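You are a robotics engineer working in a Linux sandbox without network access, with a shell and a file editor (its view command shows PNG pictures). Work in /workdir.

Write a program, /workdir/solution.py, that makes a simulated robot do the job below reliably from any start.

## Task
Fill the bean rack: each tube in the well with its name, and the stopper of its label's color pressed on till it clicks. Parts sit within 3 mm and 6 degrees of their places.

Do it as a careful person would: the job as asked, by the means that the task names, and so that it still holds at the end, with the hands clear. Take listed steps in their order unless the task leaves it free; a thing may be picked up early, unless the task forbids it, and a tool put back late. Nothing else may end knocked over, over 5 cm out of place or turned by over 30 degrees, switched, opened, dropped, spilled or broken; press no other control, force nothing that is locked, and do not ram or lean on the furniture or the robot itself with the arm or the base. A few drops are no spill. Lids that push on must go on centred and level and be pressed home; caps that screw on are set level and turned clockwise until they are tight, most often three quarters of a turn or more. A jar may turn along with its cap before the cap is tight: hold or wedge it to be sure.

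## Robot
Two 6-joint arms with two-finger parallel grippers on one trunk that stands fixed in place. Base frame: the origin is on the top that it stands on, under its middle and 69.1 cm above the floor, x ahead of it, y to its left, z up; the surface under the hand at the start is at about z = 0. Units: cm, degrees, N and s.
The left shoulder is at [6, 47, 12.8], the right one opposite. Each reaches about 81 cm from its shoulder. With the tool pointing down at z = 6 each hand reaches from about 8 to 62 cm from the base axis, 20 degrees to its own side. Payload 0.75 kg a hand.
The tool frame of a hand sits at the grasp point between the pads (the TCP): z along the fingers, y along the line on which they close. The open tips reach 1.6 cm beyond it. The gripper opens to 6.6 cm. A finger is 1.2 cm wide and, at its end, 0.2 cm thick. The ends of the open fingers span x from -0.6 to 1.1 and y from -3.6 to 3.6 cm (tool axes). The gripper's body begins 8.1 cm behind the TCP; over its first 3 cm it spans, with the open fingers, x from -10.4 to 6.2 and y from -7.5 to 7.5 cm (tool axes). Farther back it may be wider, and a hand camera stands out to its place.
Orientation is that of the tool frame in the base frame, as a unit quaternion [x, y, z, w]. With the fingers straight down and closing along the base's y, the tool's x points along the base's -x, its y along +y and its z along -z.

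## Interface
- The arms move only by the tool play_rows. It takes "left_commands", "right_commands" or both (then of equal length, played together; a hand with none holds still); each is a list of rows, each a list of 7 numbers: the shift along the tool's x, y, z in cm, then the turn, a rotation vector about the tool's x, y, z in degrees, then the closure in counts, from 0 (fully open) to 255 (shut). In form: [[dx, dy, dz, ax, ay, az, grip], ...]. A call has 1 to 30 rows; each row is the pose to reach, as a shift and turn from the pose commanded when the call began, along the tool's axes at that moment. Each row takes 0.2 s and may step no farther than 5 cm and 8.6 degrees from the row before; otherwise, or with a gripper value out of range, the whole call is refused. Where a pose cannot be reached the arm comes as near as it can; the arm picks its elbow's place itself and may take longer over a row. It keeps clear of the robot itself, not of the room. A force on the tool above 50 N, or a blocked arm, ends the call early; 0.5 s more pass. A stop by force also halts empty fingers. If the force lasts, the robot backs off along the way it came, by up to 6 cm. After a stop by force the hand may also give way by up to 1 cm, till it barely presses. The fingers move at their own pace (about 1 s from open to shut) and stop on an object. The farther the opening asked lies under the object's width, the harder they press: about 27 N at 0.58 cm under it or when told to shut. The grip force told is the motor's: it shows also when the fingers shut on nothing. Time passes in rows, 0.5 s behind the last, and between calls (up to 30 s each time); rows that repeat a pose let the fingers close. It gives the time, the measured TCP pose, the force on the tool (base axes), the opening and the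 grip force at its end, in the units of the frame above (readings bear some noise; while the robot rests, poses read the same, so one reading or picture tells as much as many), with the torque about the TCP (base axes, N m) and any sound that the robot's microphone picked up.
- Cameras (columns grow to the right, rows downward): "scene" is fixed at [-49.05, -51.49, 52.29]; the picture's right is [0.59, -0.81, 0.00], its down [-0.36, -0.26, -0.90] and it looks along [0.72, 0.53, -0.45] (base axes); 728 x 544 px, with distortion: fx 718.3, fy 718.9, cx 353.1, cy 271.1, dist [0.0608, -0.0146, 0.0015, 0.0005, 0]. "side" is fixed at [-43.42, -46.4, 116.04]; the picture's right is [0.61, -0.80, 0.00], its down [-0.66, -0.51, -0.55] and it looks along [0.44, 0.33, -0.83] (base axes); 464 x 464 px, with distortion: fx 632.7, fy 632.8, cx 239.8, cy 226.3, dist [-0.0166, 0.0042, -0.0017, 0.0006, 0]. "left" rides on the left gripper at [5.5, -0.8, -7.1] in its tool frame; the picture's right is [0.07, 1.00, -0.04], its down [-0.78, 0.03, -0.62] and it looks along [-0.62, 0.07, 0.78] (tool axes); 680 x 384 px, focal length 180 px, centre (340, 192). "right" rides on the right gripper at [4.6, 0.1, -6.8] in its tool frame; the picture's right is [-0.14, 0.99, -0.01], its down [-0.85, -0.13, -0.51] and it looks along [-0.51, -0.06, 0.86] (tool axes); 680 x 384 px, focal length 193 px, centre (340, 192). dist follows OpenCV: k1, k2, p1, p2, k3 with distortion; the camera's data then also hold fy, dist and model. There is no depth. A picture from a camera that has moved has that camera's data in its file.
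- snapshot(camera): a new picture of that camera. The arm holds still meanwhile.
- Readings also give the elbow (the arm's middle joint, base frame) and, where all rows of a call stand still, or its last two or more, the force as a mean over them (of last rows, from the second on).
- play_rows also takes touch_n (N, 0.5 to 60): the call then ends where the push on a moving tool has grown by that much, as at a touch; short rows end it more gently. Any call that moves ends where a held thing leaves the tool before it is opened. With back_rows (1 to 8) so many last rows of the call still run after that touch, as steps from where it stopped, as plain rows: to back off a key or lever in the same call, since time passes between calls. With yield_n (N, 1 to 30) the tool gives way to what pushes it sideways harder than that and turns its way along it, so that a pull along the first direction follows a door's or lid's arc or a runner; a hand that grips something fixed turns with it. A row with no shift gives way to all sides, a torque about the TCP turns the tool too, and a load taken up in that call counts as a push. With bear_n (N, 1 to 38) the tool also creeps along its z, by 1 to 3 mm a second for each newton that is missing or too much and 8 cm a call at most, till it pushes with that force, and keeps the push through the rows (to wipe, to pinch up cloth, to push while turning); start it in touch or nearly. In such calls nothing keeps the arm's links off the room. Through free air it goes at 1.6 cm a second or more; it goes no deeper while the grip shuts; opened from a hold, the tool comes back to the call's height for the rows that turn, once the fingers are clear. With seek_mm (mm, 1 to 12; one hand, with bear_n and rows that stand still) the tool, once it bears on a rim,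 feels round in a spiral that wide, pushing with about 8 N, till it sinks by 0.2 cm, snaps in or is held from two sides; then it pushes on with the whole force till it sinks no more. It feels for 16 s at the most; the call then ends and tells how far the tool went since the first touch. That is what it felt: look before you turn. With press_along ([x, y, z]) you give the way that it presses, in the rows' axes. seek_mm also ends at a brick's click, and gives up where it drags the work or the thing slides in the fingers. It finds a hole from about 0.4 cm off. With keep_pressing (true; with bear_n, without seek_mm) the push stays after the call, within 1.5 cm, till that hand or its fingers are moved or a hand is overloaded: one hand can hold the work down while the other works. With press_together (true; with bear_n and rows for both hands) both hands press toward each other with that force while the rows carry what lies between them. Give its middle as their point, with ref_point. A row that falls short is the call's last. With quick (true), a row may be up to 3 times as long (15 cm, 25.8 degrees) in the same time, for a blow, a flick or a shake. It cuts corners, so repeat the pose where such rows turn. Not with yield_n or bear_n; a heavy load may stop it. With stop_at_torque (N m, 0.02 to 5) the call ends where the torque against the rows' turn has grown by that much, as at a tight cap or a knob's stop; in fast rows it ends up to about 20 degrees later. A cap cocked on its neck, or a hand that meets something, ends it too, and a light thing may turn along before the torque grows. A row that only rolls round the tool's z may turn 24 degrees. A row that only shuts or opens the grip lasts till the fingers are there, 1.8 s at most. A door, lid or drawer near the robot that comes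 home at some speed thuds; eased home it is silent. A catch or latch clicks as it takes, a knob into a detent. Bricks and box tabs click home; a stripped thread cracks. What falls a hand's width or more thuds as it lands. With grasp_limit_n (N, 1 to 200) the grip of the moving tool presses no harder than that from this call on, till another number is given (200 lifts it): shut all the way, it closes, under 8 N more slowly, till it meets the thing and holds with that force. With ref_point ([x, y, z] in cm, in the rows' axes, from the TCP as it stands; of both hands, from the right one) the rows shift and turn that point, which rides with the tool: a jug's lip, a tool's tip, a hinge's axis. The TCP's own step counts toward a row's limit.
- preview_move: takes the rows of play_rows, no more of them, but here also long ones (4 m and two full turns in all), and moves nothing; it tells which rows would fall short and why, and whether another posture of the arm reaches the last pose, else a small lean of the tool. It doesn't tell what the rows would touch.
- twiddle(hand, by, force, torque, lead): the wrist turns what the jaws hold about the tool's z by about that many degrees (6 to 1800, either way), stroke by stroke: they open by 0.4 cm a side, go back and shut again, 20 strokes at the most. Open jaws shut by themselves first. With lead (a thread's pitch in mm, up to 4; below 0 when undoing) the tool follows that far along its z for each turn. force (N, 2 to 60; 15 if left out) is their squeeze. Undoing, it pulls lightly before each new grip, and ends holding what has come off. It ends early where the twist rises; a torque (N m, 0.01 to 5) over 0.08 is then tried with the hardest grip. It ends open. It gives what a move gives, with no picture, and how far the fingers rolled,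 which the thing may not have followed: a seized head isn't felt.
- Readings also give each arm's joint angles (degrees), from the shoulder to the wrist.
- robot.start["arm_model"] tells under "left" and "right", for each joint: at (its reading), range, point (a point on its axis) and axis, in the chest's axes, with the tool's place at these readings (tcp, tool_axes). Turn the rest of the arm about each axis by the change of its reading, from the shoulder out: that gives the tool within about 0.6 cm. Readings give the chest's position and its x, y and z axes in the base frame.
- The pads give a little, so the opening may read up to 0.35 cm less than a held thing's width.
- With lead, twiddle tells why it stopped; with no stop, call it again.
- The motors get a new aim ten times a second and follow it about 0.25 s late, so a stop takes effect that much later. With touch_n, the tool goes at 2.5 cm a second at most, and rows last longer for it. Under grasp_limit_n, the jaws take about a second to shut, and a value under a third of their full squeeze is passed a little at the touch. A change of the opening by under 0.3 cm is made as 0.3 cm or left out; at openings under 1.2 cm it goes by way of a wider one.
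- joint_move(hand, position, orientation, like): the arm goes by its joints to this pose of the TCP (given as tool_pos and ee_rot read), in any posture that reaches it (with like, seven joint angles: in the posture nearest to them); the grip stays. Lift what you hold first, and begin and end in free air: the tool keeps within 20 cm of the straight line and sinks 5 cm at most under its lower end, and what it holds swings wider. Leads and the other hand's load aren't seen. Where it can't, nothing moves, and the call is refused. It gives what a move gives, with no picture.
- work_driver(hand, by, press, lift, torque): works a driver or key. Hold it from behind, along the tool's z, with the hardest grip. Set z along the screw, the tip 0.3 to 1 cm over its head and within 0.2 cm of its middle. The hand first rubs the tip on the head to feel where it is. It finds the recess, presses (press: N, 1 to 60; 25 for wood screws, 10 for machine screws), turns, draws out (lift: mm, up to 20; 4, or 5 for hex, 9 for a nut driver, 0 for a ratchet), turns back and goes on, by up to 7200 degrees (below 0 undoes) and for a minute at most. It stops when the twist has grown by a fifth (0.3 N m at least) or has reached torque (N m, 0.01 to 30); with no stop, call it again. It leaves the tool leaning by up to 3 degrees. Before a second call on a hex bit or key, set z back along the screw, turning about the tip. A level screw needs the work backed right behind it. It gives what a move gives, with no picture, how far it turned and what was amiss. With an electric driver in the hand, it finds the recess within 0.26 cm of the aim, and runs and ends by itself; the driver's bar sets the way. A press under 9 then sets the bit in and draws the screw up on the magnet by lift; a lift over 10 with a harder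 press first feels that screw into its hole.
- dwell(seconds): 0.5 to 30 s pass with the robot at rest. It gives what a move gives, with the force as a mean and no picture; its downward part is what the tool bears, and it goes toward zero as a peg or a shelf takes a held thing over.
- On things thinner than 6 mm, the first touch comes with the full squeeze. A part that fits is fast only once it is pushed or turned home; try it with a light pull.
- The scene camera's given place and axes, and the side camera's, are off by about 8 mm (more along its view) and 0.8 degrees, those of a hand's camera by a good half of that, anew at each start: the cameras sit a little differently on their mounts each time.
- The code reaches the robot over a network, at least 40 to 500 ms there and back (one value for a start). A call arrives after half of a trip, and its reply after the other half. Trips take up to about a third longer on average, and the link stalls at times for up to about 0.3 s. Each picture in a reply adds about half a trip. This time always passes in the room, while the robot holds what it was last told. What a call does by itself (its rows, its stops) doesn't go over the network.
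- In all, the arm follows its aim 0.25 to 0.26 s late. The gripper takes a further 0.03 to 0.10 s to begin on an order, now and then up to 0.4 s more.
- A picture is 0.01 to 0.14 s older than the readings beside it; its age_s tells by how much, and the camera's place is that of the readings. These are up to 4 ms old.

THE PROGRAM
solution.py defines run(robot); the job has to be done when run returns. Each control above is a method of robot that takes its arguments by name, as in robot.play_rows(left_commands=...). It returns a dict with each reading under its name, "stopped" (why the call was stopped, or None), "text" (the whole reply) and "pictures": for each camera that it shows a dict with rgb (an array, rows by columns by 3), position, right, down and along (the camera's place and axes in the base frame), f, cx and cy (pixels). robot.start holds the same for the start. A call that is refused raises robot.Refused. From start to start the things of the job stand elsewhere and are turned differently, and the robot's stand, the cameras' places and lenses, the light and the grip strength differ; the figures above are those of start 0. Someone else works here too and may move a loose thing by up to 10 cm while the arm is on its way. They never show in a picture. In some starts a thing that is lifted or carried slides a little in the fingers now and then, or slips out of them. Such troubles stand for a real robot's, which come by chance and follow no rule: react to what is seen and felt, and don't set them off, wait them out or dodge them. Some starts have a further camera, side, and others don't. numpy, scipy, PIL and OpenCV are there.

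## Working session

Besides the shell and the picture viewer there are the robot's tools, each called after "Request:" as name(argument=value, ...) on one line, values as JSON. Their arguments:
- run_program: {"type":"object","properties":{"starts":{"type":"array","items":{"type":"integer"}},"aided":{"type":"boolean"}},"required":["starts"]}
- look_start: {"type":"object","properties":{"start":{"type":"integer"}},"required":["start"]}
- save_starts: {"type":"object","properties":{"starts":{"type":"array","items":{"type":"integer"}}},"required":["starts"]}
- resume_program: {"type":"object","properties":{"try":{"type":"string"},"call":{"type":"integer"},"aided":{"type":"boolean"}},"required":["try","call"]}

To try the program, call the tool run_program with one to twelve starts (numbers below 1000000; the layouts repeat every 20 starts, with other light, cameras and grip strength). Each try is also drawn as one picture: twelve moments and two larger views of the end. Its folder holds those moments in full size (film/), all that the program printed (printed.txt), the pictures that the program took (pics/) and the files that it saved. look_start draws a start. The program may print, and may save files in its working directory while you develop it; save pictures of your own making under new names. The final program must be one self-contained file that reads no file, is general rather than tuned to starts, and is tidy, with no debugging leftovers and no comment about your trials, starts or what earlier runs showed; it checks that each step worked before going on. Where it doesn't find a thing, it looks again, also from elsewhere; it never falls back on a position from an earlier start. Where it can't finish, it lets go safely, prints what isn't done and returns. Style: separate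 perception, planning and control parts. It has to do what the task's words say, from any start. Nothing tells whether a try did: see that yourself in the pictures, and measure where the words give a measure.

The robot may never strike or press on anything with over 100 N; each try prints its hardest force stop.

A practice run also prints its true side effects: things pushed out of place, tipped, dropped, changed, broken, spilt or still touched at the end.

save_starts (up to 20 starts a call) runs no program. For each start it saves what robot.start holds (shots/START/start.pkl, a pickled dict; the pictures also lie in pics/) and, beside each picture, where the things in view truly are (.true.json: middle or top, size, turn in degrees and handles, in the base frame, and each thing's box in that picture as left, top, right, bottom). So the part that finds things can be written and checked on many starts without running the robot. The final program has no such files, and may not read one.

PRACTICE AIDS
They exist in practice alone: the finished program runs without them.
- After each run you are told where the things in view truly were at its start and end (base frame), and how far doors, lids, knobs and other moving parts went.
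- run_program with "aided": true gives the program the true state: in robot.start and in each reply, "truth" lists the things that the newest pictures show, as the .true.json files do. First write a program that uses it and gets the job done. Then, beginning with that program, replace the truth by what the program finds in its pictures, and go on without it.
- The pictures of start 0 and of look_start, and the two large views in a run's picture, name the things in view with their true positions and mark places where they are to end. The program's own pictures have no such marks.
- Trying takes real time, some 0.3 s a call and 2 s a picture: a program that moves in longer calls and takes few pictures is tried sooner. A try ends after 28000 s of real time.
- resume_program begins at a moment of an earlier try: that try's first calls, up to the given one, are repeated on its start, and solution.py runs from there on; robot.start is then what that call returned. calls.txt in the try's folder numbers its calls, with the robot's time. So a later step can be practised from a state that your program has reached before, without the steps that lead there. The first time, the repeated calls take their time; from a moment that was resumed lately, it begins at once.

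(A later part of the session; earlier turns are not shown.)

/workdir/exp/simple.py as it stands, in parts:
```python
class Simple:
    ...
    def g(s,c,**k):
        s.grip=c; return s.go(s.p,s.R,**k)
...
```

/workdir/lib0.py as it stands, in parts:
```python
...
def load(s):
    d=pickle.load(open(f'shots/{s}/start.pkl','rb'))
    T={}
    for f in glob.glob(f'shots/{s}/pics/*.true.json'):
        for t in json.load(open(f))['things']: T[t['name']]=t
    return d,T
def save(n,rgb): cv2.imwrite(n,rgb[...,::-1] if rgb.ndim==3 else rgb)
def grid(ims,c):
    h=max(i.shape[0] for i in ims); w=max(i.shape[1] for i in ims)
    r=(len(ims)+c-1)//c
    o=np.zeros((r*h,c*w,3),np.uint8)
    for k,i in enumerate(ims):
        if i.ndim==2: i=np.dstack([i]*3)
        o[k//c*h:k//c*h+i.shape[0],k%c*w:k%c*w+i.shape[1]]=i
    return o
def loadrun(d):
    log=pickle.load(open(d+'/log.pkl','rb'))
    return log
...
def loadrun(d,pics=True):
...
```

```bash
cd /workdir && cat src/c_world.py
```

```text
from b_see import *  # DEV

# =============================================================================
# Perception: one estimate of the parts' places and of the cameras' and arms' errors
# =============================================================================

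class FixedError:
    """A fixed camera is off by one shift and one turn."""

    SPREAD = [0.8] * 3 + [0.012] * 3
    JITTER = np.array([0.02] * 3 + [0.0003] * 3)

    @staticmethod
    def of_view(values, view):
        return values.copy(), np.eye(6)


class ArmError:
    """A hand is off by the base's shift and turn, joint offsets, bending, the tool's shift and its camera's turn."""

    SPREAD = [0.4] * 3 + [0.005] * 3 + [0.01, 0.005, 0.005] + [0.035] * 3 + [0.003] * 3 + [0.05] * 3 + [0.006] * 3
    JITTER = np.array([0.04] * 3 + [0.002] * 3)

    def __init__(self, kinematics):
        self.kinematics = kinematics

    def of_tool(self, values, q):
        """Shift and turn from the read to the true tool pose, and their slopes."""
        tcp, axes, points, joint_axes = self.kinematics.chain(q)
        weight = 0.7 * points[4] + 0.3 * tcp
        bending = np.diag((np.cross(weight - points, -UP) * joint_axes).sum(axis=1) / 30)[:, [1, 2, 4]]
        true_tcp, true_axes = self.kinematics.forward(q + values[6:12] + bending @ values[12:15])
        base = rot(values[3:6])
        true_tcp = points[0] + values[:3] + base @ (true_tcp + true_axes @ values[15:18] - points[0])
        joints = np.vstack([np.cross(joint_axes, tcp - points).T, joint_axes.T])
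        slopes = np.zeros((6, len(values)))
        slopes[:, :6] = np.eye(6)
        slopes[:3, 3:6] = np.cross(np.eye(3), tcp - points[0]).T
        slopes[:, 6:12], slopes[:, 12:15], slopes[:3, 15:18], slopes[3:, 18:] = joints, joints @ bending, axes, axes
        return np.r_[true_tcp - tcp, rotvec(base @ true_axes @ axes.T)], slopes

    def of_view(self, values, view):
        error, slopes = self.of_tool(values, view.joints)
        return error + slopes[:, 18:] @ values[18:], slopes


class Part:
    """A tube, a stopper or the rack. Its frame sits in the middle of its foot."""

    def __init__(self, kind, colour, index):
        self.kind, self.colour, self.index = kind, colour, index
        self.base = np.eye(3)
        self.known = False
        self.radius, self.height = {"tube": (TUBE_RADIUS, TUBE_HEIGHT), "stopper": (CAP_RADIUS, CAP_TOP),
                                    "rack": (norm(RACK_HALF), RACK_HEIGHT)}[kind]

    def __str__(self):
        return f"{self.colour} {self.kind}" if self.colour else self.kind


Marks = collections.namedtuple("Marks", "view part sort points uv normals sigma expected")


class World:
    """A Gaussian over table height, part sizes, part poses and camera errors, refined by edges in pictures."""

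    EDGE_SIGMA = {"card": 0.4, "block": 0.5, "paint": 0.6, "rim": 0.8}

    def __init__(self, error_models):
        self.mean, self.spread = np.zeros(0), np.zeros(0)
        self.shape = self._add([0.0, 1.0, 1.0], [1.0, 0.06, 0.08])
        self.errors = {name: (model, self._add(np.zeros(len(model.SPREAD)), model.SPREAD))
                       for name, model in error_models.items()}
        self.rack = self._add_part("rack", None)
        self.tubes = {colour: self._add_part("tube", colour) for colour in COLOURS}
        self.stoppers = {colour: self._add_part("stopper", colour) for colour in COLOURS}
        self.parts = [self.rack, *self.tubes.values(), *self.stoppers.values()]
        self.cov = np.diag(self.spread ** 2)
        self.prior = self.mean.copy()

    def _add(self, values, spread):
        self.mean, self.spread = np.r_[self.mean, values], np.r_[self.spread, spread]
        return np.arange(len(self.mean) - len(values), len(self.mean))

    def _add_part(self, kind, colour):
        return Part(kind, colour, self._add(np.zeros(6), np.ones(6)))

    @property
    def table(self):
        return self.mean[self.shape[0]]

    @property
    def scale(self):
        return self.mean[self.shape[[1, 1, 2]]]

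    def pose(self, part):
        values = self.mean[part.index]
        return values[:3] + self.table * UP, rot(values[3:]) @ part.base

    def point(self, part, local):
        pos, axes = self.pose(part)
        return pos + (np.asarray(local, float) * self.scale) @ axes.T

    def tilt(self, part):
        return math.degrees(math.acos(np.clip(self.pose(part)[1][2, 2], -1, 1)))

    def put(self, part, pos, axes, spread=None, frame=np.eye(3)):
        """Believe anew that a part is here; without a spread it stands on the table, somewhere near."""
        if spread is None:
            spread = [1.5, 1.5, 0.01, 0.001, 0.001, 0.1]
        self.mean[part.index] = self.prior[part.index] = np.r_[pos - self.table * UP, 0, 0, 0]
        self.cov[part.index, :] = self.cov[:, part.index] = 0
        part.base, part.known = axes, True
        self.loosen(part, spread, frame)

    def loosen(self, part, spread, frame=np.eye(3)):
        scaled = np.kron(np.eye(2), frame) * spread
        self.cov[np.ix_(part.index, part.index)] += scaled @ scaled.T

    def aim(self, view):
        """Give a view its best known pose; returns the slopes of that pose."""
        model, index = self.errors[view.name]
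        error, slopes = model.of_view(self.mean[index], view)
        view.correct(error + view.jitter)
        return slopes

    def tool_error(self, hand, q):
        model, index = self.errors[hand]
        return model.of_tool(self.mean[index], q)[0]

    def hides(self, part, eye, points, margin=0.1):
        """Which of these points the part hides from the eye."""
        pos, axes = self.pose(part)
        start = (eye - pos) @ axes / self.scale
        way = (points - eye) @ axes / self.scale + 1e-9
        half = RACK_HALF if part.kind == "rack" else np.full(2, part.radius + margin)
        low, high = (np.r_[-half, 0] - start) / way, (np.r_[half, part.height] - start) / way
        enter, leave = np.minimum(low, high).max(axis=-1), np.maximum(low, high).min(axis=-1)
        if part.kind != "rack":
            square = (way[..., :2] ** 2).sum(axis=-1)
            nearest = -(way[..., :2] @ start[:2]) / square
            chord = np.sqrt(np.maximum(nearest ** 2 - (start[:2] @ start[:2] - half[0] ** 2) / square, 0))
            enter, leave = np.maximum(enter, nearest - chord), np.minimum(leave, nearest + chord)
        return np.maximum(enter, 0) < np.minimum(leave, 1)

    def visible(self, view, points, but=None):
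        shown = view.shows(view.project(points))
        for other in self.parts:
            if other.known and other is not but and shown.any():
                shown &= ~self.hides(other, view.pos, points)
        return shown

    def paint_outline(self, view, kind, pos, axes):
        """Convex outline of the colour that a part at this pose would show, or None."""
        edges = model_edges(kind, (view.pos - pos) @ axes / self.scale).get("paint")
        if edges is None or (pos - view.pos) @ view.axes[:, 2] < 3:
            return None
        return cv2.convexHull(view.project(pos + (edges[0] * self.scale) @ axes.T).astype(np.float32))[:, 0]

    def trace(self, view, part, reach):
        """Find a part's edges within about reach (cm) of where they are expected."""
        pos, axes = self.pose(part)
        found = []
        for sort, (local, directions) in model_edges(part.kind, (view.pos - pos) @ axes / self.scale).items():
            points = self.point(part, local)
            shown = self.visible(view, points, but=part)
            if shown.sum() < 4:
                continue
            local, directions, points = local[shown], directions[shown], points[shown]
            uv = view.project(points)
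            normals = unit(view.project(points + 0.01 * directions @ axes.T) - uv)[:, ::-1] * [-1, 1]
            radial = unit(local * [1, 1, 0]) @ axes.T * RIM_WIDTH
            width = abs(((view.project(points + radial) - uv) * normals).sum(axis=1))
            zoom = view.focal[0] / np.median((points - view.pos) @ view.axes[:, 2])
            pixels = round(min(2 + reach * zoom, 25))
            offsets = np.arange(-pixels, pixels + 0.1, 0.5)
            scores = edge_scores(view, sort, part.colour, uv, normals, offsets, width)
            offset, strength = peak(scores * (1 - 0.3 * (offsets / pixels) ** 2), offsets)
            uv = uv + offset[:, None] * normals
            good = (strength > 0.08) & view.shows(uv)
            sigma = math.hypot(self.EDGE_SIGMA[sort], 0.025 * zoom)
            if good.sum() < max(4, 0.3 * len(good)):
                good[:] = False
            found.append(Marks(view, part, sort, local[good], uv[good], normals[good], sigma, len(good)))
        return found

    def misses(self, marks):
        """How far, in sigmas, marks lie from the edges as now estimated."""
        return ((marks.view.project(self.point(marks.part, marks.points)) - marks.uv) * marks.normals).sum(1) / marks.sigma

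    def support(self, found, part):
        """How many of a part's edge points were met, and how many should have been."""
        own = [marks for marks in found if marks.part is part]
        return sum(int((abs(self.misses(m)) < 2).sum()) for m in own), sum(m.expected for m in own)

    def solve(self, views, found, slack=1.0, rounds=3):
        """Robust Gauss-Newton steps from the prior; returns the covariance that would result."""
        size = len(self.mean)
        places = {view: size + 6 * k + np.arange(6) for k, view in enumerate(views)}
        jitter = np.concatenate([self.errors[view.name][0].JITTER for view in views])
        prior = linalg.block_diag(np.linalg.inv(self.cov), np.diag(jitter ** -2.0))
        for _ in range(rounds):
            slopes = {view: self.aim(view) for view in views}
            hessian = prior.copy()
            gradient = prior @ np.concatenate([self.mean - self.prior] + [view.jitter for view in views])
            for marks in found:
                view, part = marks.view, marks.part
                if not len(marks.uv):
                    continue
                pos, axes = self.pose(part)
                points = self.point(part, marks.points)
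                local, scaled = (points - view.pos) @ view.axes, marks.normals * view.focal / marks.sigma
                pull = np.c_[scaled, -(scaled * local[:, :2]).sum(axis=1) / local[:, 2]] / local[:, 2:] @ view.axes.T
                stretch = pull @ axes * marks.points
                camera = -np.c_[pull, np.cross(points - view.pivot - view.error[:3], pull)]
                rows = np.c_[pull[:, 2], stretch[:, :2].sum(axis=1), stretch[:, 2], pull, np.cross(points - pos, pull),
                             camera @ slopes[view], camera]
                index = np.r_[self.shape, part.index, self.errors[view.name][1], places[view]]
                miss = self.misses(marks)
                weight = min(1.0, 10 / len(miss)) / (1 + (miss / slack) ** 2)
                hessian[np.ix_(index, index)] += rows.T * weight @ rows
                gradient[index] += rows.T @ (weight * miss)
            step = -np.linalg.solve(hessian, gradient)
            self.mean += step[:size]
            for view in views:
                view.jitter = view.jitter + step[places[view]]
        for view in views:
            self.aim(view)
        return np.linalg.inv(hessian)[:size, :size]

    def fit(self, views, reaches=(0.35, 0.15, 0.1)):
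        """Trace and solve in turn; returns the last marks and the covariance."""
        for view in views:
            self.aim(view)
        for reach in reaches:
            found = [marks for view in views for part in self.parts if part.known
                     for marks in self.trace(view, part, reach)]
            cov = self.solve(views, found, slack=10 * reach)
        return found, cov

    def commit(self, cov):
        self.prior, self.cov = self.mean.copy(), cov

    def undo(self, views):
        self.mean = self.prior.copy()
        for view in views:
            view.jitter = np.zeros(6)
            self.aim(view)

    def refit(self, views):
        """Estimate everything afresh from these views together, starting at the present values."""
        self.cov, self.prior = np.diag(self.spread ** 2), np.zeros(len(self.mean))
        self.prior[self.shape[1:]] = 1.0
        for part in self.parts:
            if part.known:
                self.put(part, *self.pose(part))
        found, cov = self.fit(views)
        self.commit(cov)
        return found

    # ---- the rack

    def rack_yaw(self):
        axes = self.pose(self.rack)[1]
        return math.atan2(axes[1, 0], axes[0, 0])

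    def rack_share(self, view):
        """How much of the rack's top the view should show, and how large."""
        self.aim(view)
        points = self.point(self.rack, level_grid(np.linspace(-12, 12, 9), [-3.5, -2, 1, 4], RACK_HEIGHT).reshape(-1, 3))
        way = points.mean(axis=0) - view.pos
        return self.visible(view, points, but=self.rack).mean(), view.focal[0] / norm(way) * abs(unit(way)[2]) ** 0.5

    def search_rack(self, view):
        """Look for the rack all over the table."""
        self.aim(view)
        return spot_rack(view, self.table + RACK_HEIGHT * self.scale[2], (32, 0), (26, 34),
                         np.radians(np.arange(0, 360, 7.5)), [self.scale[0]], cell=0.75)

    def lock_on_rack(self, view, reach):
        """Pull a view, and the rack, onto where the rack shows near its expected place. True if its edges then fit."""
        self.aim(view)
        level = self.table + RACK_HEIGHT * self.scale[2]
        score, x, y, yaw, scale = spot_rack(view, level, self.pose(self.rack)[0][:2], (reach, reach),
                                            self.rack_yaw() + np.radians([-7, -3.5, 0, 3.5, 7]),
                                            self.scale[0] * np.array([0.9, 0.95, 1, 1.05, 1.1]))
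        if score < 0.5:
            return False
        local = np.array([[-9, CARD_ACROSS, RACK_HEIGHT], [9, CARD_ACROSS, RACK_HEIGHT]]).repeat(2, axis=0)
        uv = view.project([x, y, level] + (local * [scale, scale, 0]) @ rot([0, 0, yaw]).T)
        self.solve([view], [Marks(view, self.rack, "spot", local, uv, np.tile(np.eye(2), (2, 1)), 2.0, 4)], slack=100)
        found, cov = self.fit([view], (0.5, 0.35, 0.2, 0.1))
        met, expected = self.support(found, self.rack)
        if met < max(35, 0.55 * expected):
            self.undo([view])
            return False
        self.commit(cov)
        return True

    def read_cards(self, views):
        """The well of each colour's name, and by how much that order beats the next best."""
        total, weights = np.zeros((4, 4)), np.zeros((4, 1))
        for well, along in enumerate(WELL_ALONG):
            grid = level_grid(along + np.linspace(-2.65, 2.65, 80), CARD_ACROSS + np.linspace(1.1, -1.1, 34), RACK_HEIGHT)
            points = self.point(self.rack, grid.transpose(1, 0, 2))
            shots = []
            for view in views:
                if self.visible(view, points[::8, ::8], but=self.rack).all():
                    uv = view.project(points)
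                    shots.append((min(norm(uv[17, 0] - uv[17, -1]), 2.5 * norm(uv[0, 40] - uv[-1, 40])), view, uv))
            for size, view, uv in sorted(shots, key=lambda shot: -shot[0])[:4]:
                ink = -sample(view.sharp, uv).mean(axis=-1).astype(np.float32)
                scores = word_scores(ink - 0.7 * cv2.GaussianBlur(ink, (0, 0), 5), (62, 66, 70, 73), (14, 17, 20))
                weight = size * max(scores.max(), 0.01) ** 2
                total[well] += weight * scores
                weights[well] += weight
        scores = total / np.maximum(weights, 1e-6)
        orders = sorted(((scores[order, range(4)].sum(), order) for order in itertools.permutations(range(4))), reverse=True)
        return dict(zip(COLOURS, orders[0][1])), orders[0][0] - orders[1][0]

    # ---- tubes and stoppers

    def likeness(self, view, part, pos, axes, slack):
        """How well a patch of the part's colour fits it at this pose, give or take slack (cm); None if out of view."""
        outline = self.paint_outline(view, part.kind, pos, axes)
        if outline is None or view.shows(outline).mean() < 0.7:
            return None
        middle, pixels = centroid(outline), slack * view.focal[0] / ((pos - view.pos) @ view.axes[:, 2])
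        best = 0.0
        for blob, blob_middle in view.blobs(part.colour):
            way = blob_middle - middle
            if norm(way) < 5 * pixels + 20:
                best = max(best, overlap(outline + way * min(1.0, pixels / max(norm(way), 1e-6)), blob))
        return best

    def guesses(self, view, part, axes, lift):
        """Places at which the part, turned so, would explain a patch of its colour."""
        middle = axes[:, 2] * self.scale[2] * (0.53 if part.kind == "tube" else 0.65) * part.height
        level = self.table + lift + middle[2]
        for blob, blob_middle in view.blobs(part.colour):
            target = view.on_level(blob_middle, level)
            if not (-8 < target[0] < 72 and abs(target[1]) < 52):
                continue
            pos, outline = target - middle, None
            for _ in range(3):
                outline = self.paint_outline(view, part.kind, pos, axes)
                if outline is None:
                    break
                pos = pos + target - view.on_level(centroid(outline), level)
            if outline is not None and overlap(outline, blob) > 0.45:
                yield pos

    def search(self, part, views, axes=np.eye(3), lift=0.0):
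        """The place on the table that the views agree on best: (evidence, number of views, place)."""
        best, tried = (0.0, 0, None), []
        for view in views:
            for pos in self.guesses(view, part, axes, lift):
                if any(norm(pos - other) < 0.3 for other in tried):
                    continue
                tried.append(pos)
                fits = np.array([f for f in (self.likeness(v, part, pos, axes, 0.5) for v in views) if f is not None])
                evidence = np.interp(fits, [0.1, 0.45, 0.85], [-0.3, 0, 1]).sum()
                if evidence > best[0]:
                    best = (float(evidence), int((fits > 0.55).sum()), pos)
        return best


class Eyes:
    """Turns pictures into views; knows where each hand's camera truly sits beside its fingers."""

    def __init__(self):
        self.shift = {hand: np.zeros(3) for hand in HANDS}

    @staticmethod
    def in_tool_axes(hand, picture, reading):
        view = View(hand, picture)
        pos, axes = read_pose(reading, hand)
        view.pos, view.axes = (view.pos - pos) @ axes, axes.T @ view.axes
        return view

    def calibrate(self, hand, shots):
        views = [self.in_tool_axes(*shot) for shot in shots]
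        self.shift[hand] = fit_mount(views, shots[0][2][hand + "_opening"])

    def view(self, name, picture, reading):
        view = View(name, picture)
        if name in HANDS:
            view.pivot, axes = read_pose(reading, name)
            view.joints = read_joints(reading, name)
            view.told_pos = view.told_pos + axes @ self.shift[name]
            view.pos, view.axes = (view.told_pos - view.pivot) @ axes, axes.T @ view.axes
            view.clear = finger_mask(view, reading[name + "_opening"])
            view.correct(np.zeros(6))
        view.learn_table()
        return view


def map_rack(world, views):
    """Find the rack and tie every camera to it. False if no view shows it."""
    spots = []
    for view in views:
        spots.append((world.search_rack(view), len(spots)))
        if spots[-1][0][0] > 0.7:
            break
    for (score, x, y, yaw, _), k in sorted(spots, reverse=True)[:4]:
        world.put(world.rack, np.array([x, y, world.table]), rot([0, 0, yaw]), [4, 4, 0.01, 0.001, 0.001, 0.1])
        world.rack.known = score > 0.5 and world.lock_on_rack(views[k], 2)
        if world.rack.known:
            break
    else:
        return False
    locked = collections.Counter([views[k].name])
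    for view in sorted(views, key=lambda v: -world.rack_share(v)[0] ** 3 * world.rack_share(v)[1]):
        if locked[view.name] < (3 if view.name in HANDS else 1) and world.rack_share(view)[0] > 0.5:
            locked[view.name] += world.lock_on_rack(view, 4 if locked[view.name] else 9)
    return True
```

```bash
cd /workdir && cat lib0.py exp/rec.py exp/simple.py exp/e1.py exp/t_map.py
```

```text
import pickle, json, glob, numpy as np, cv2
def load(s):
    d=pickle.load(open(f'shots/{s}/start.pkl','rb'))
    T={}
    for f in glob.glob(f'shots/{s}/pics/*.true.json'):
        for t in json.load(open(f))['things']: T[t['name']]=t
    return d,T
def save(n,rgb): cv2.imwrite(n,rgb[...,::-1] if rgb.ndim==3 else rgb)
def grid(ims,c):
    h=max(i.shape[0] for i in ims); w=max(i.shape[1] for i in ims)
    r=(len(ims)+c-1)//c
    o=np.zeros((r*h,c*w,3),np.uint8)
    for k,i in enumerate(ims):
        if i.ndim==2: i=np.dstack([i]*3)
        o[k//c*h:k//c*h+i.shape[0],k%c*w:k%c*w+i.shape[1]]=i
    return o
def loadrun(d):
    log=pickle.load(open(d+'/log.pkl','rb'))
    return log
def rgb_of(d,i,c): return cv2.imread(f'{d}/pics/{i:03d}_{c}.png')[...,::-1].copy()
def loadrun(d,pics=True):
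    log=pickle.load(open(d+'/log.pkl','rb'))
    if pics:
        fs={}
        for f in sorted(glob.glob(d+'/pics/*.png'),key=lambda f:int(f.split('/')[-1].split('_')[0])): fs.setdefault(f.split('_')[-1][:-4],[]).append(f)
        for n,k,r in log:
            for c,p in (r.get('pictures') or {}).items():
                p['file']=fs[c].pop(0); p['rgb']=cv2.imread(p['file'])[...,::-1].copy()
    return log
import sys; sys.path.insert(0,'/workdir/src')
np.set_printoptions(precision=3,suppress=True,linewidth=170)

import pickle, time
class Rec:
    def __init__(s, robot):
        s.r=robot; s.start=robot.start; s.Refused=robot.Refused; s.log=[('start',{},s.strip(robot.start))]
    def strip(s,r):
        r=dict(r); r['pictures']={c:{k:v for k,v in p.items() if k!='rgb'} for c,p in (r.get('pictures') or {}).items()}; return r
    def __getattr__(s,n):
        def f(**k):
            try: r=getattr(s.r,n)(**k)
            except s.Refused as e:
                s.log.append((n,k,{'refused':str(e)})); raise
            s.log.append((n,k,s.strip(r))); return r
        return f
    def note(s,**k): s.log[-1][2].setdefault('notes',{}).update(k)
    def save(s): pickle.dump(s.log,open('log.pkl','wb'))
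class Simple:
    def __init__(s,robot,h):
        s.robot=robot; s.h=h; st=robot.start
        s.kin=Kinematics(st['arm_model'][h],np.array([0,0,12.8])); s.grip=0; s.last=st
        p=np.array(st[h+'_tool_pos']); R=Rotation.from_quat(st[h+'_ee_rot']).as_matrix()
        s.p,s.R=p,R
        s.go([p[0],p[1],max(p[2],29)],R)
        s.sync()
    def meas(s): return np.array(s.last[s.h+'_tool_pos']),Rotation.from_quat(s.last[s.h+'_ee_rot']).as_matrix()
    def sync(s):
        p,R=s.meas(); p=p+[0,0,0.5]
        try:
            s.last=s.robot.joint_move(hand=s.h,position=p.tolist(),orientation=Rotation.from_matrix(R).as_quat().tolist())
            s.p,s.R=p,R; s.robot.note(cmd=(s.h,p,R))
        except s.robot.Refused as e: print('refused',e)
    def go(s,p,R,step=3.,hold=0,**k):
        p=np.array(p,float); d=s.R.T@(p-s.p); a=np.degrees(rotvec(s.R.T@R))
        n=int(max(1,np.ceil(norm(d)/step),np.ceil(norm(a)/7)))
        if n+hold>30:
            s.go((p+s.p)/2,s.R@rot(np.radians(a)/2),step); return s.go(p,R,step,hold,**k)
        rows=[[*(d*i/n),*(a*i/n),s.grip] for i in range(1,n+1)]; rows+=rows[-1:]*hold
        s.last=s.robot.play_rows(**{s.h+'_commands':[[float(x) for x in r] for r in rows]},**k)
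        s.p,s.R=p,R; s.robot.note(cmd=(s.h,p,R))
        if s.last['stopped'] or 'short' in s.last['text']: print(s.h,p,s.last['stopped'],[l for l in s.last['text'].split('\n') if 'short' in l])
        return s.last
    def g(s,c,**k):
        s.grip=c; return s.go(s.p,s.R,**k)
    def snap(s,c=None): return s.robot.snapshot(camera=c or s.h)
def run(robot):
    robot=Rec(robot)
    try:
        A={h:Simple(robot,h) for h in HANDS}
        r=np.radians
        for h,sg in (('left',1),('right',-1)):
            A[h].go([30,sg*38,32],tool_axes(r(-20*sg),0)); A[h].sync()
        for c in robot.start['pictures']: robot.snapshot(camera=c)
        for h,sg in (('left',1),('right',-1)):
            a=A[h]
            for g in (100,170,255): a.g(g); a.snap()
            a.g(0)
            for x,y,z,hd,ln in [(18,30,31,-50,10),(14,22,31,-10,0),(22,12,31,-50,20),(28,5,31,-20,15),(38,5,31,-50,35),(48,12,31,-45,35),(45,25,31,-80,15),(52,33,31,-90,10),(35,30,31,-30,15),(28,25,31,40,0),(25,25,31,-140,0),(30,38,32,-20,0)]:
                p=np.array([x,sg*y,z]);R=tool_axes(r(hd*sg),r(ln))
                q=a.kin.inverse(p,R)
                if q is None or (q<a.kin.limits[:,0]).any() or (q>a.kin.limits[:,1]).any(): print('no',p,q); continue
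                a.go(p,R,hold=2); a.snap()
                if x in (22,28,38): a.snap('scene')
    finally: robot.save()
import sys,time; sys.path.insert(0,'/workdir')
from lib0 import *
from c_world import *
def build(d,side=True):
    log=loadrun(d); st=log[0][2]; T={t['name']:t for t in st['truth']}; shots=[]
    for n,k,r in log:
        if 'left_opening' in r: last=r
        for c,p in r.get('pictures',{}).items():
            if c in HANDS and last[c+'_opening']<6: continue
            if c not in HANDS and (sum(s[0]==c for s in shots)>=2 or (c=='side' and not side)): continue
            shots.append((c,p,last))
    t=time.time(); eyes=Eyes()
    for h in HANDS: eyes.calibrate(h,[s for s in shots if s[0]==h])
    views=sorted([eyes.view(*s) for s in shots],key=lambda v:v.name in HANDS)
    w=World({c:ArmError(Kinematics(st['arm_model'][c],np.array([0,0,12.8]))) if c in HANDS else FixedError for c in st['pictures']})
    t1=time.time(); ok=map_rack(w,views); t2=time.time(); ev=[]
    for p in w.parts[1:]:
        e,n,pos=w.search(p,[v for v in views if w.aim(v) is not None]); ev.append(round(e,1))
        if pos is not None: w.put(p,pos,np.eye(3))
    t3=time.time(); f=w.refit(views); t4=time.time()
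    print(d,ok,ev,w.read_cards(views),np.diff([t,t1,t2,t3,t4,time.time()]).round(1))
    nm=lambda p:'bean rack' if p.kind=='rack' else p.colour+' stopper' if p.kind=='stopper' else NAMES[p.colour].lower()+' bean tube'
    print('  err',np.array([w.pose(p)[0][:2]-T[nm(p)]['centre'][:2] for p in w.parts]).T.round(2).tolist())
    print('  z',round(w.table,2),T['bean rack']['foot_top_z'],(w.scale*[25,9,8.8]).round(2),T['bean rack']['size'],T['java bean tube']['size'][2],[round(a/b,2) for a,b in (w.support(f,p) for p in w.parts)],np.std([v.jitter for v in views],0))
    return w,views,T
if __name__=='__main__':
  for d in sorted(glob.glob('runs/004_*')): build(d,False)
```

View /workdir/start0/pics/000_scene.png

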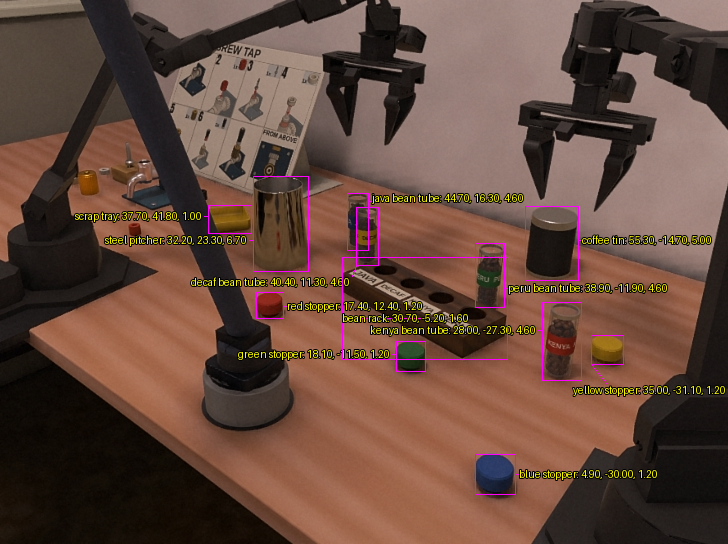

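```bash
cd /workdir && export OPENBLAS_NUM_THREADS=1 && python -c "
from lib0 import *
log=loadrun('runs/004_start4')
ims=[p['rgb'] for n,k,r in log for c,p in r.get('pictures',{}).items() if c=='right']
print(len(ims))
save('tmp/g.png',grid([ims[i] for i in (5,6,7,8,11,13)],2))
"
python - <<'E'
import sys; sys.path.insert(0,'/workdir')
from lib0 import *
import os; os.chdir('/workdir')
for s in range(20):
    d,T=load(s); d2,T2=load(s+20); T={**T2,**T}
    f=lambda n: '(%3.0f,%3.0f)'%tuple(T[n]['centre'][:2]) if n in T else '(   ?   )'
    print(s,'R',f('bean rack'),'T',*[f(n+' bean tube') for n in ('java','decaf','kenya','peru')],'S',*[f(c+' stopper') for c in ('blue','yellow','red','green')],*[n.split()[-1][:4]+f(n) for n in T if n.split()[-1] in('soap','pail','pitcher','tin')])
E
```

```text
17
0 R ( 31, -5) T ( 45, 16) ( 40, 11) ( 28,-27) ( 39,-12) S (  5,-30) ( 35,-31) ( 17, 12) ( 18,-12) pitc( 32, 23) tin( 55,-15)
1 R ( 29, -2) T ( 42,  8) ( 47,-18) ( 37, 22) ( 30,-29) S ( 19, -6) (  7, 15) ( 26,-20) ( 31, 19) soap( 44, -6)
2 R ( 27, -1) T ( 36, -1) ( 23, 31) ( 50, -9) (  8, -2) S ( 15, 16) ( 21,-23) ( 32,-32) ( 13, -8) pail( 45, 22) tin( 60,  4) soap( 57,-22)
3 R ( 23, -4) T ( 32, -7) ( 18, 17) ( 37,-24) (  7,-17) S ( 50, 17) ( 37,-17) ( 41, -7) ( 29, 17) soap( 39,  7) tin( 46,  4)
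4 R ( 30,  4) T ( 21, 35) ( 33,-20) ( 17, 20) ( 40, 10) S ( 18, -6) ( 38,-14) ( 28, 24) ( 17, 13) tin( 57,  4)
5 R ( 40,  2) T ( 52, -6) ( 26, 16) ( 34,-19) ( 57,-29) S ( 52, 23) ( 42,-19) ( 19, -1) ( 28,  9) pitc( 19,-28) pail( 46,-46) soap( 70, 11)
6 R ( 30,  9) T ( 28,-16) ( 25, 25) (  1, 29) ( 44, -1) S ( 45,-11) ( 18,-11) ( 46, 25) ( 16,  6) tin( 55, 36)
7 R ( 31, -9) T ( 16,-30) ( 41,  5) ( 46,-18) ( 34, 24) S ( 19,  5) ( 34, 12) ( 44, -6) ( 20,-19) pail( 41,-44) soap( 64, -2)
8 R ( 30, -3) T ( 20, -5) ( 36, 22) ( 50,-31) ( 27,-24) S ( 27,-38) ( 17, 15) ( 41, -6) ( 32, 29) tin( 40,-21) soap( 62,-20)
9 R ( 30,  2) T ( 20, 25) ( 33,-29) ( 39,  7) ( 41, 30) S ( 41,-20) (  7, 17) ( 43,  1) ( 16,  9) tin( 60,-23)
10 R ( 36, -1) T ( 37,-19) ( 21,  3) ( 20,-38) ( 46, 14) S ( 25, 14) ( 21,-18) ( 45,-21) ( 26, 30) tin( 28,-28) pail( 62,  3) soap( 52, 27)
11 R ( 32, 10) T ( 29,-15) ( 40, -5) ( 42, 12) ( 36, 32) S ( 43, 27) ( 39,-29) ( 22, -6) ( 16,  9) tin( 52,-30) pail( 60, 38)
12 R ( 33, -2) T ( 23,  1) ( 15, -1) ( 30, 23) ( 17,-22) S ( 46,-31) ( 43,-16) ( 44, -6) ( 17,  8) soap( 62,  4) pail( 63,-22)
13 R ( 36,-14) T ( 11,-30) ( 52,-13) ( 39, 13) ( 46,  6) S ( 25, 13) ( 24,-13) ( 18,-15) ( 44,-28) tin( 63, -0)
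14 R ( 29, -2) T ( 21, 29) ( 38,  8) ( 40, 28) ( 38,-34) S ( 12, -4) ( 15,  9) ( 32, 17) ( 40, -8) pail( 52,-22)
15 R ( 25,-12) T ( 38, 12) ( 30, 17) ( 14,-14) ( 13,  1) S ( 33,  3) ( 38,-37) ( 38,-13) ( 19, 19) tin( 46,-48) pitc( 53, 27)
16 R ( 31, -6) T ( 42,-17) ( 15,  8) ( 48, -7) ( 37, 17) S ( 40, -1) ( 48,-26) ( 22,-31) ( 16, -5) soap( 56, 25)
17 R ( 33, -3) T ( 27, 24) ( 38,-33) ( 50, 22) ( 17,-14) S ( 43,-27) ( 43, 15) ( 52,  3) ( 20, -0) pail( 61,-18) tin( 34,-49)
18 R ( 32, -8) T ( 16,-17) ( 51,-25) ( 14, -7) ( 29, 14) S ( 39, 20) ( 22, -3) ( 48,  8) ( 26,-31) pitc( 27, 27)
19 R (   ?   ) T ( 44,  7) ( 42,-20) ( 35, 24) ( 13,-21) S ( 53, 24) ( 25,-32) ( 25, -3) ( 10, -4)
```

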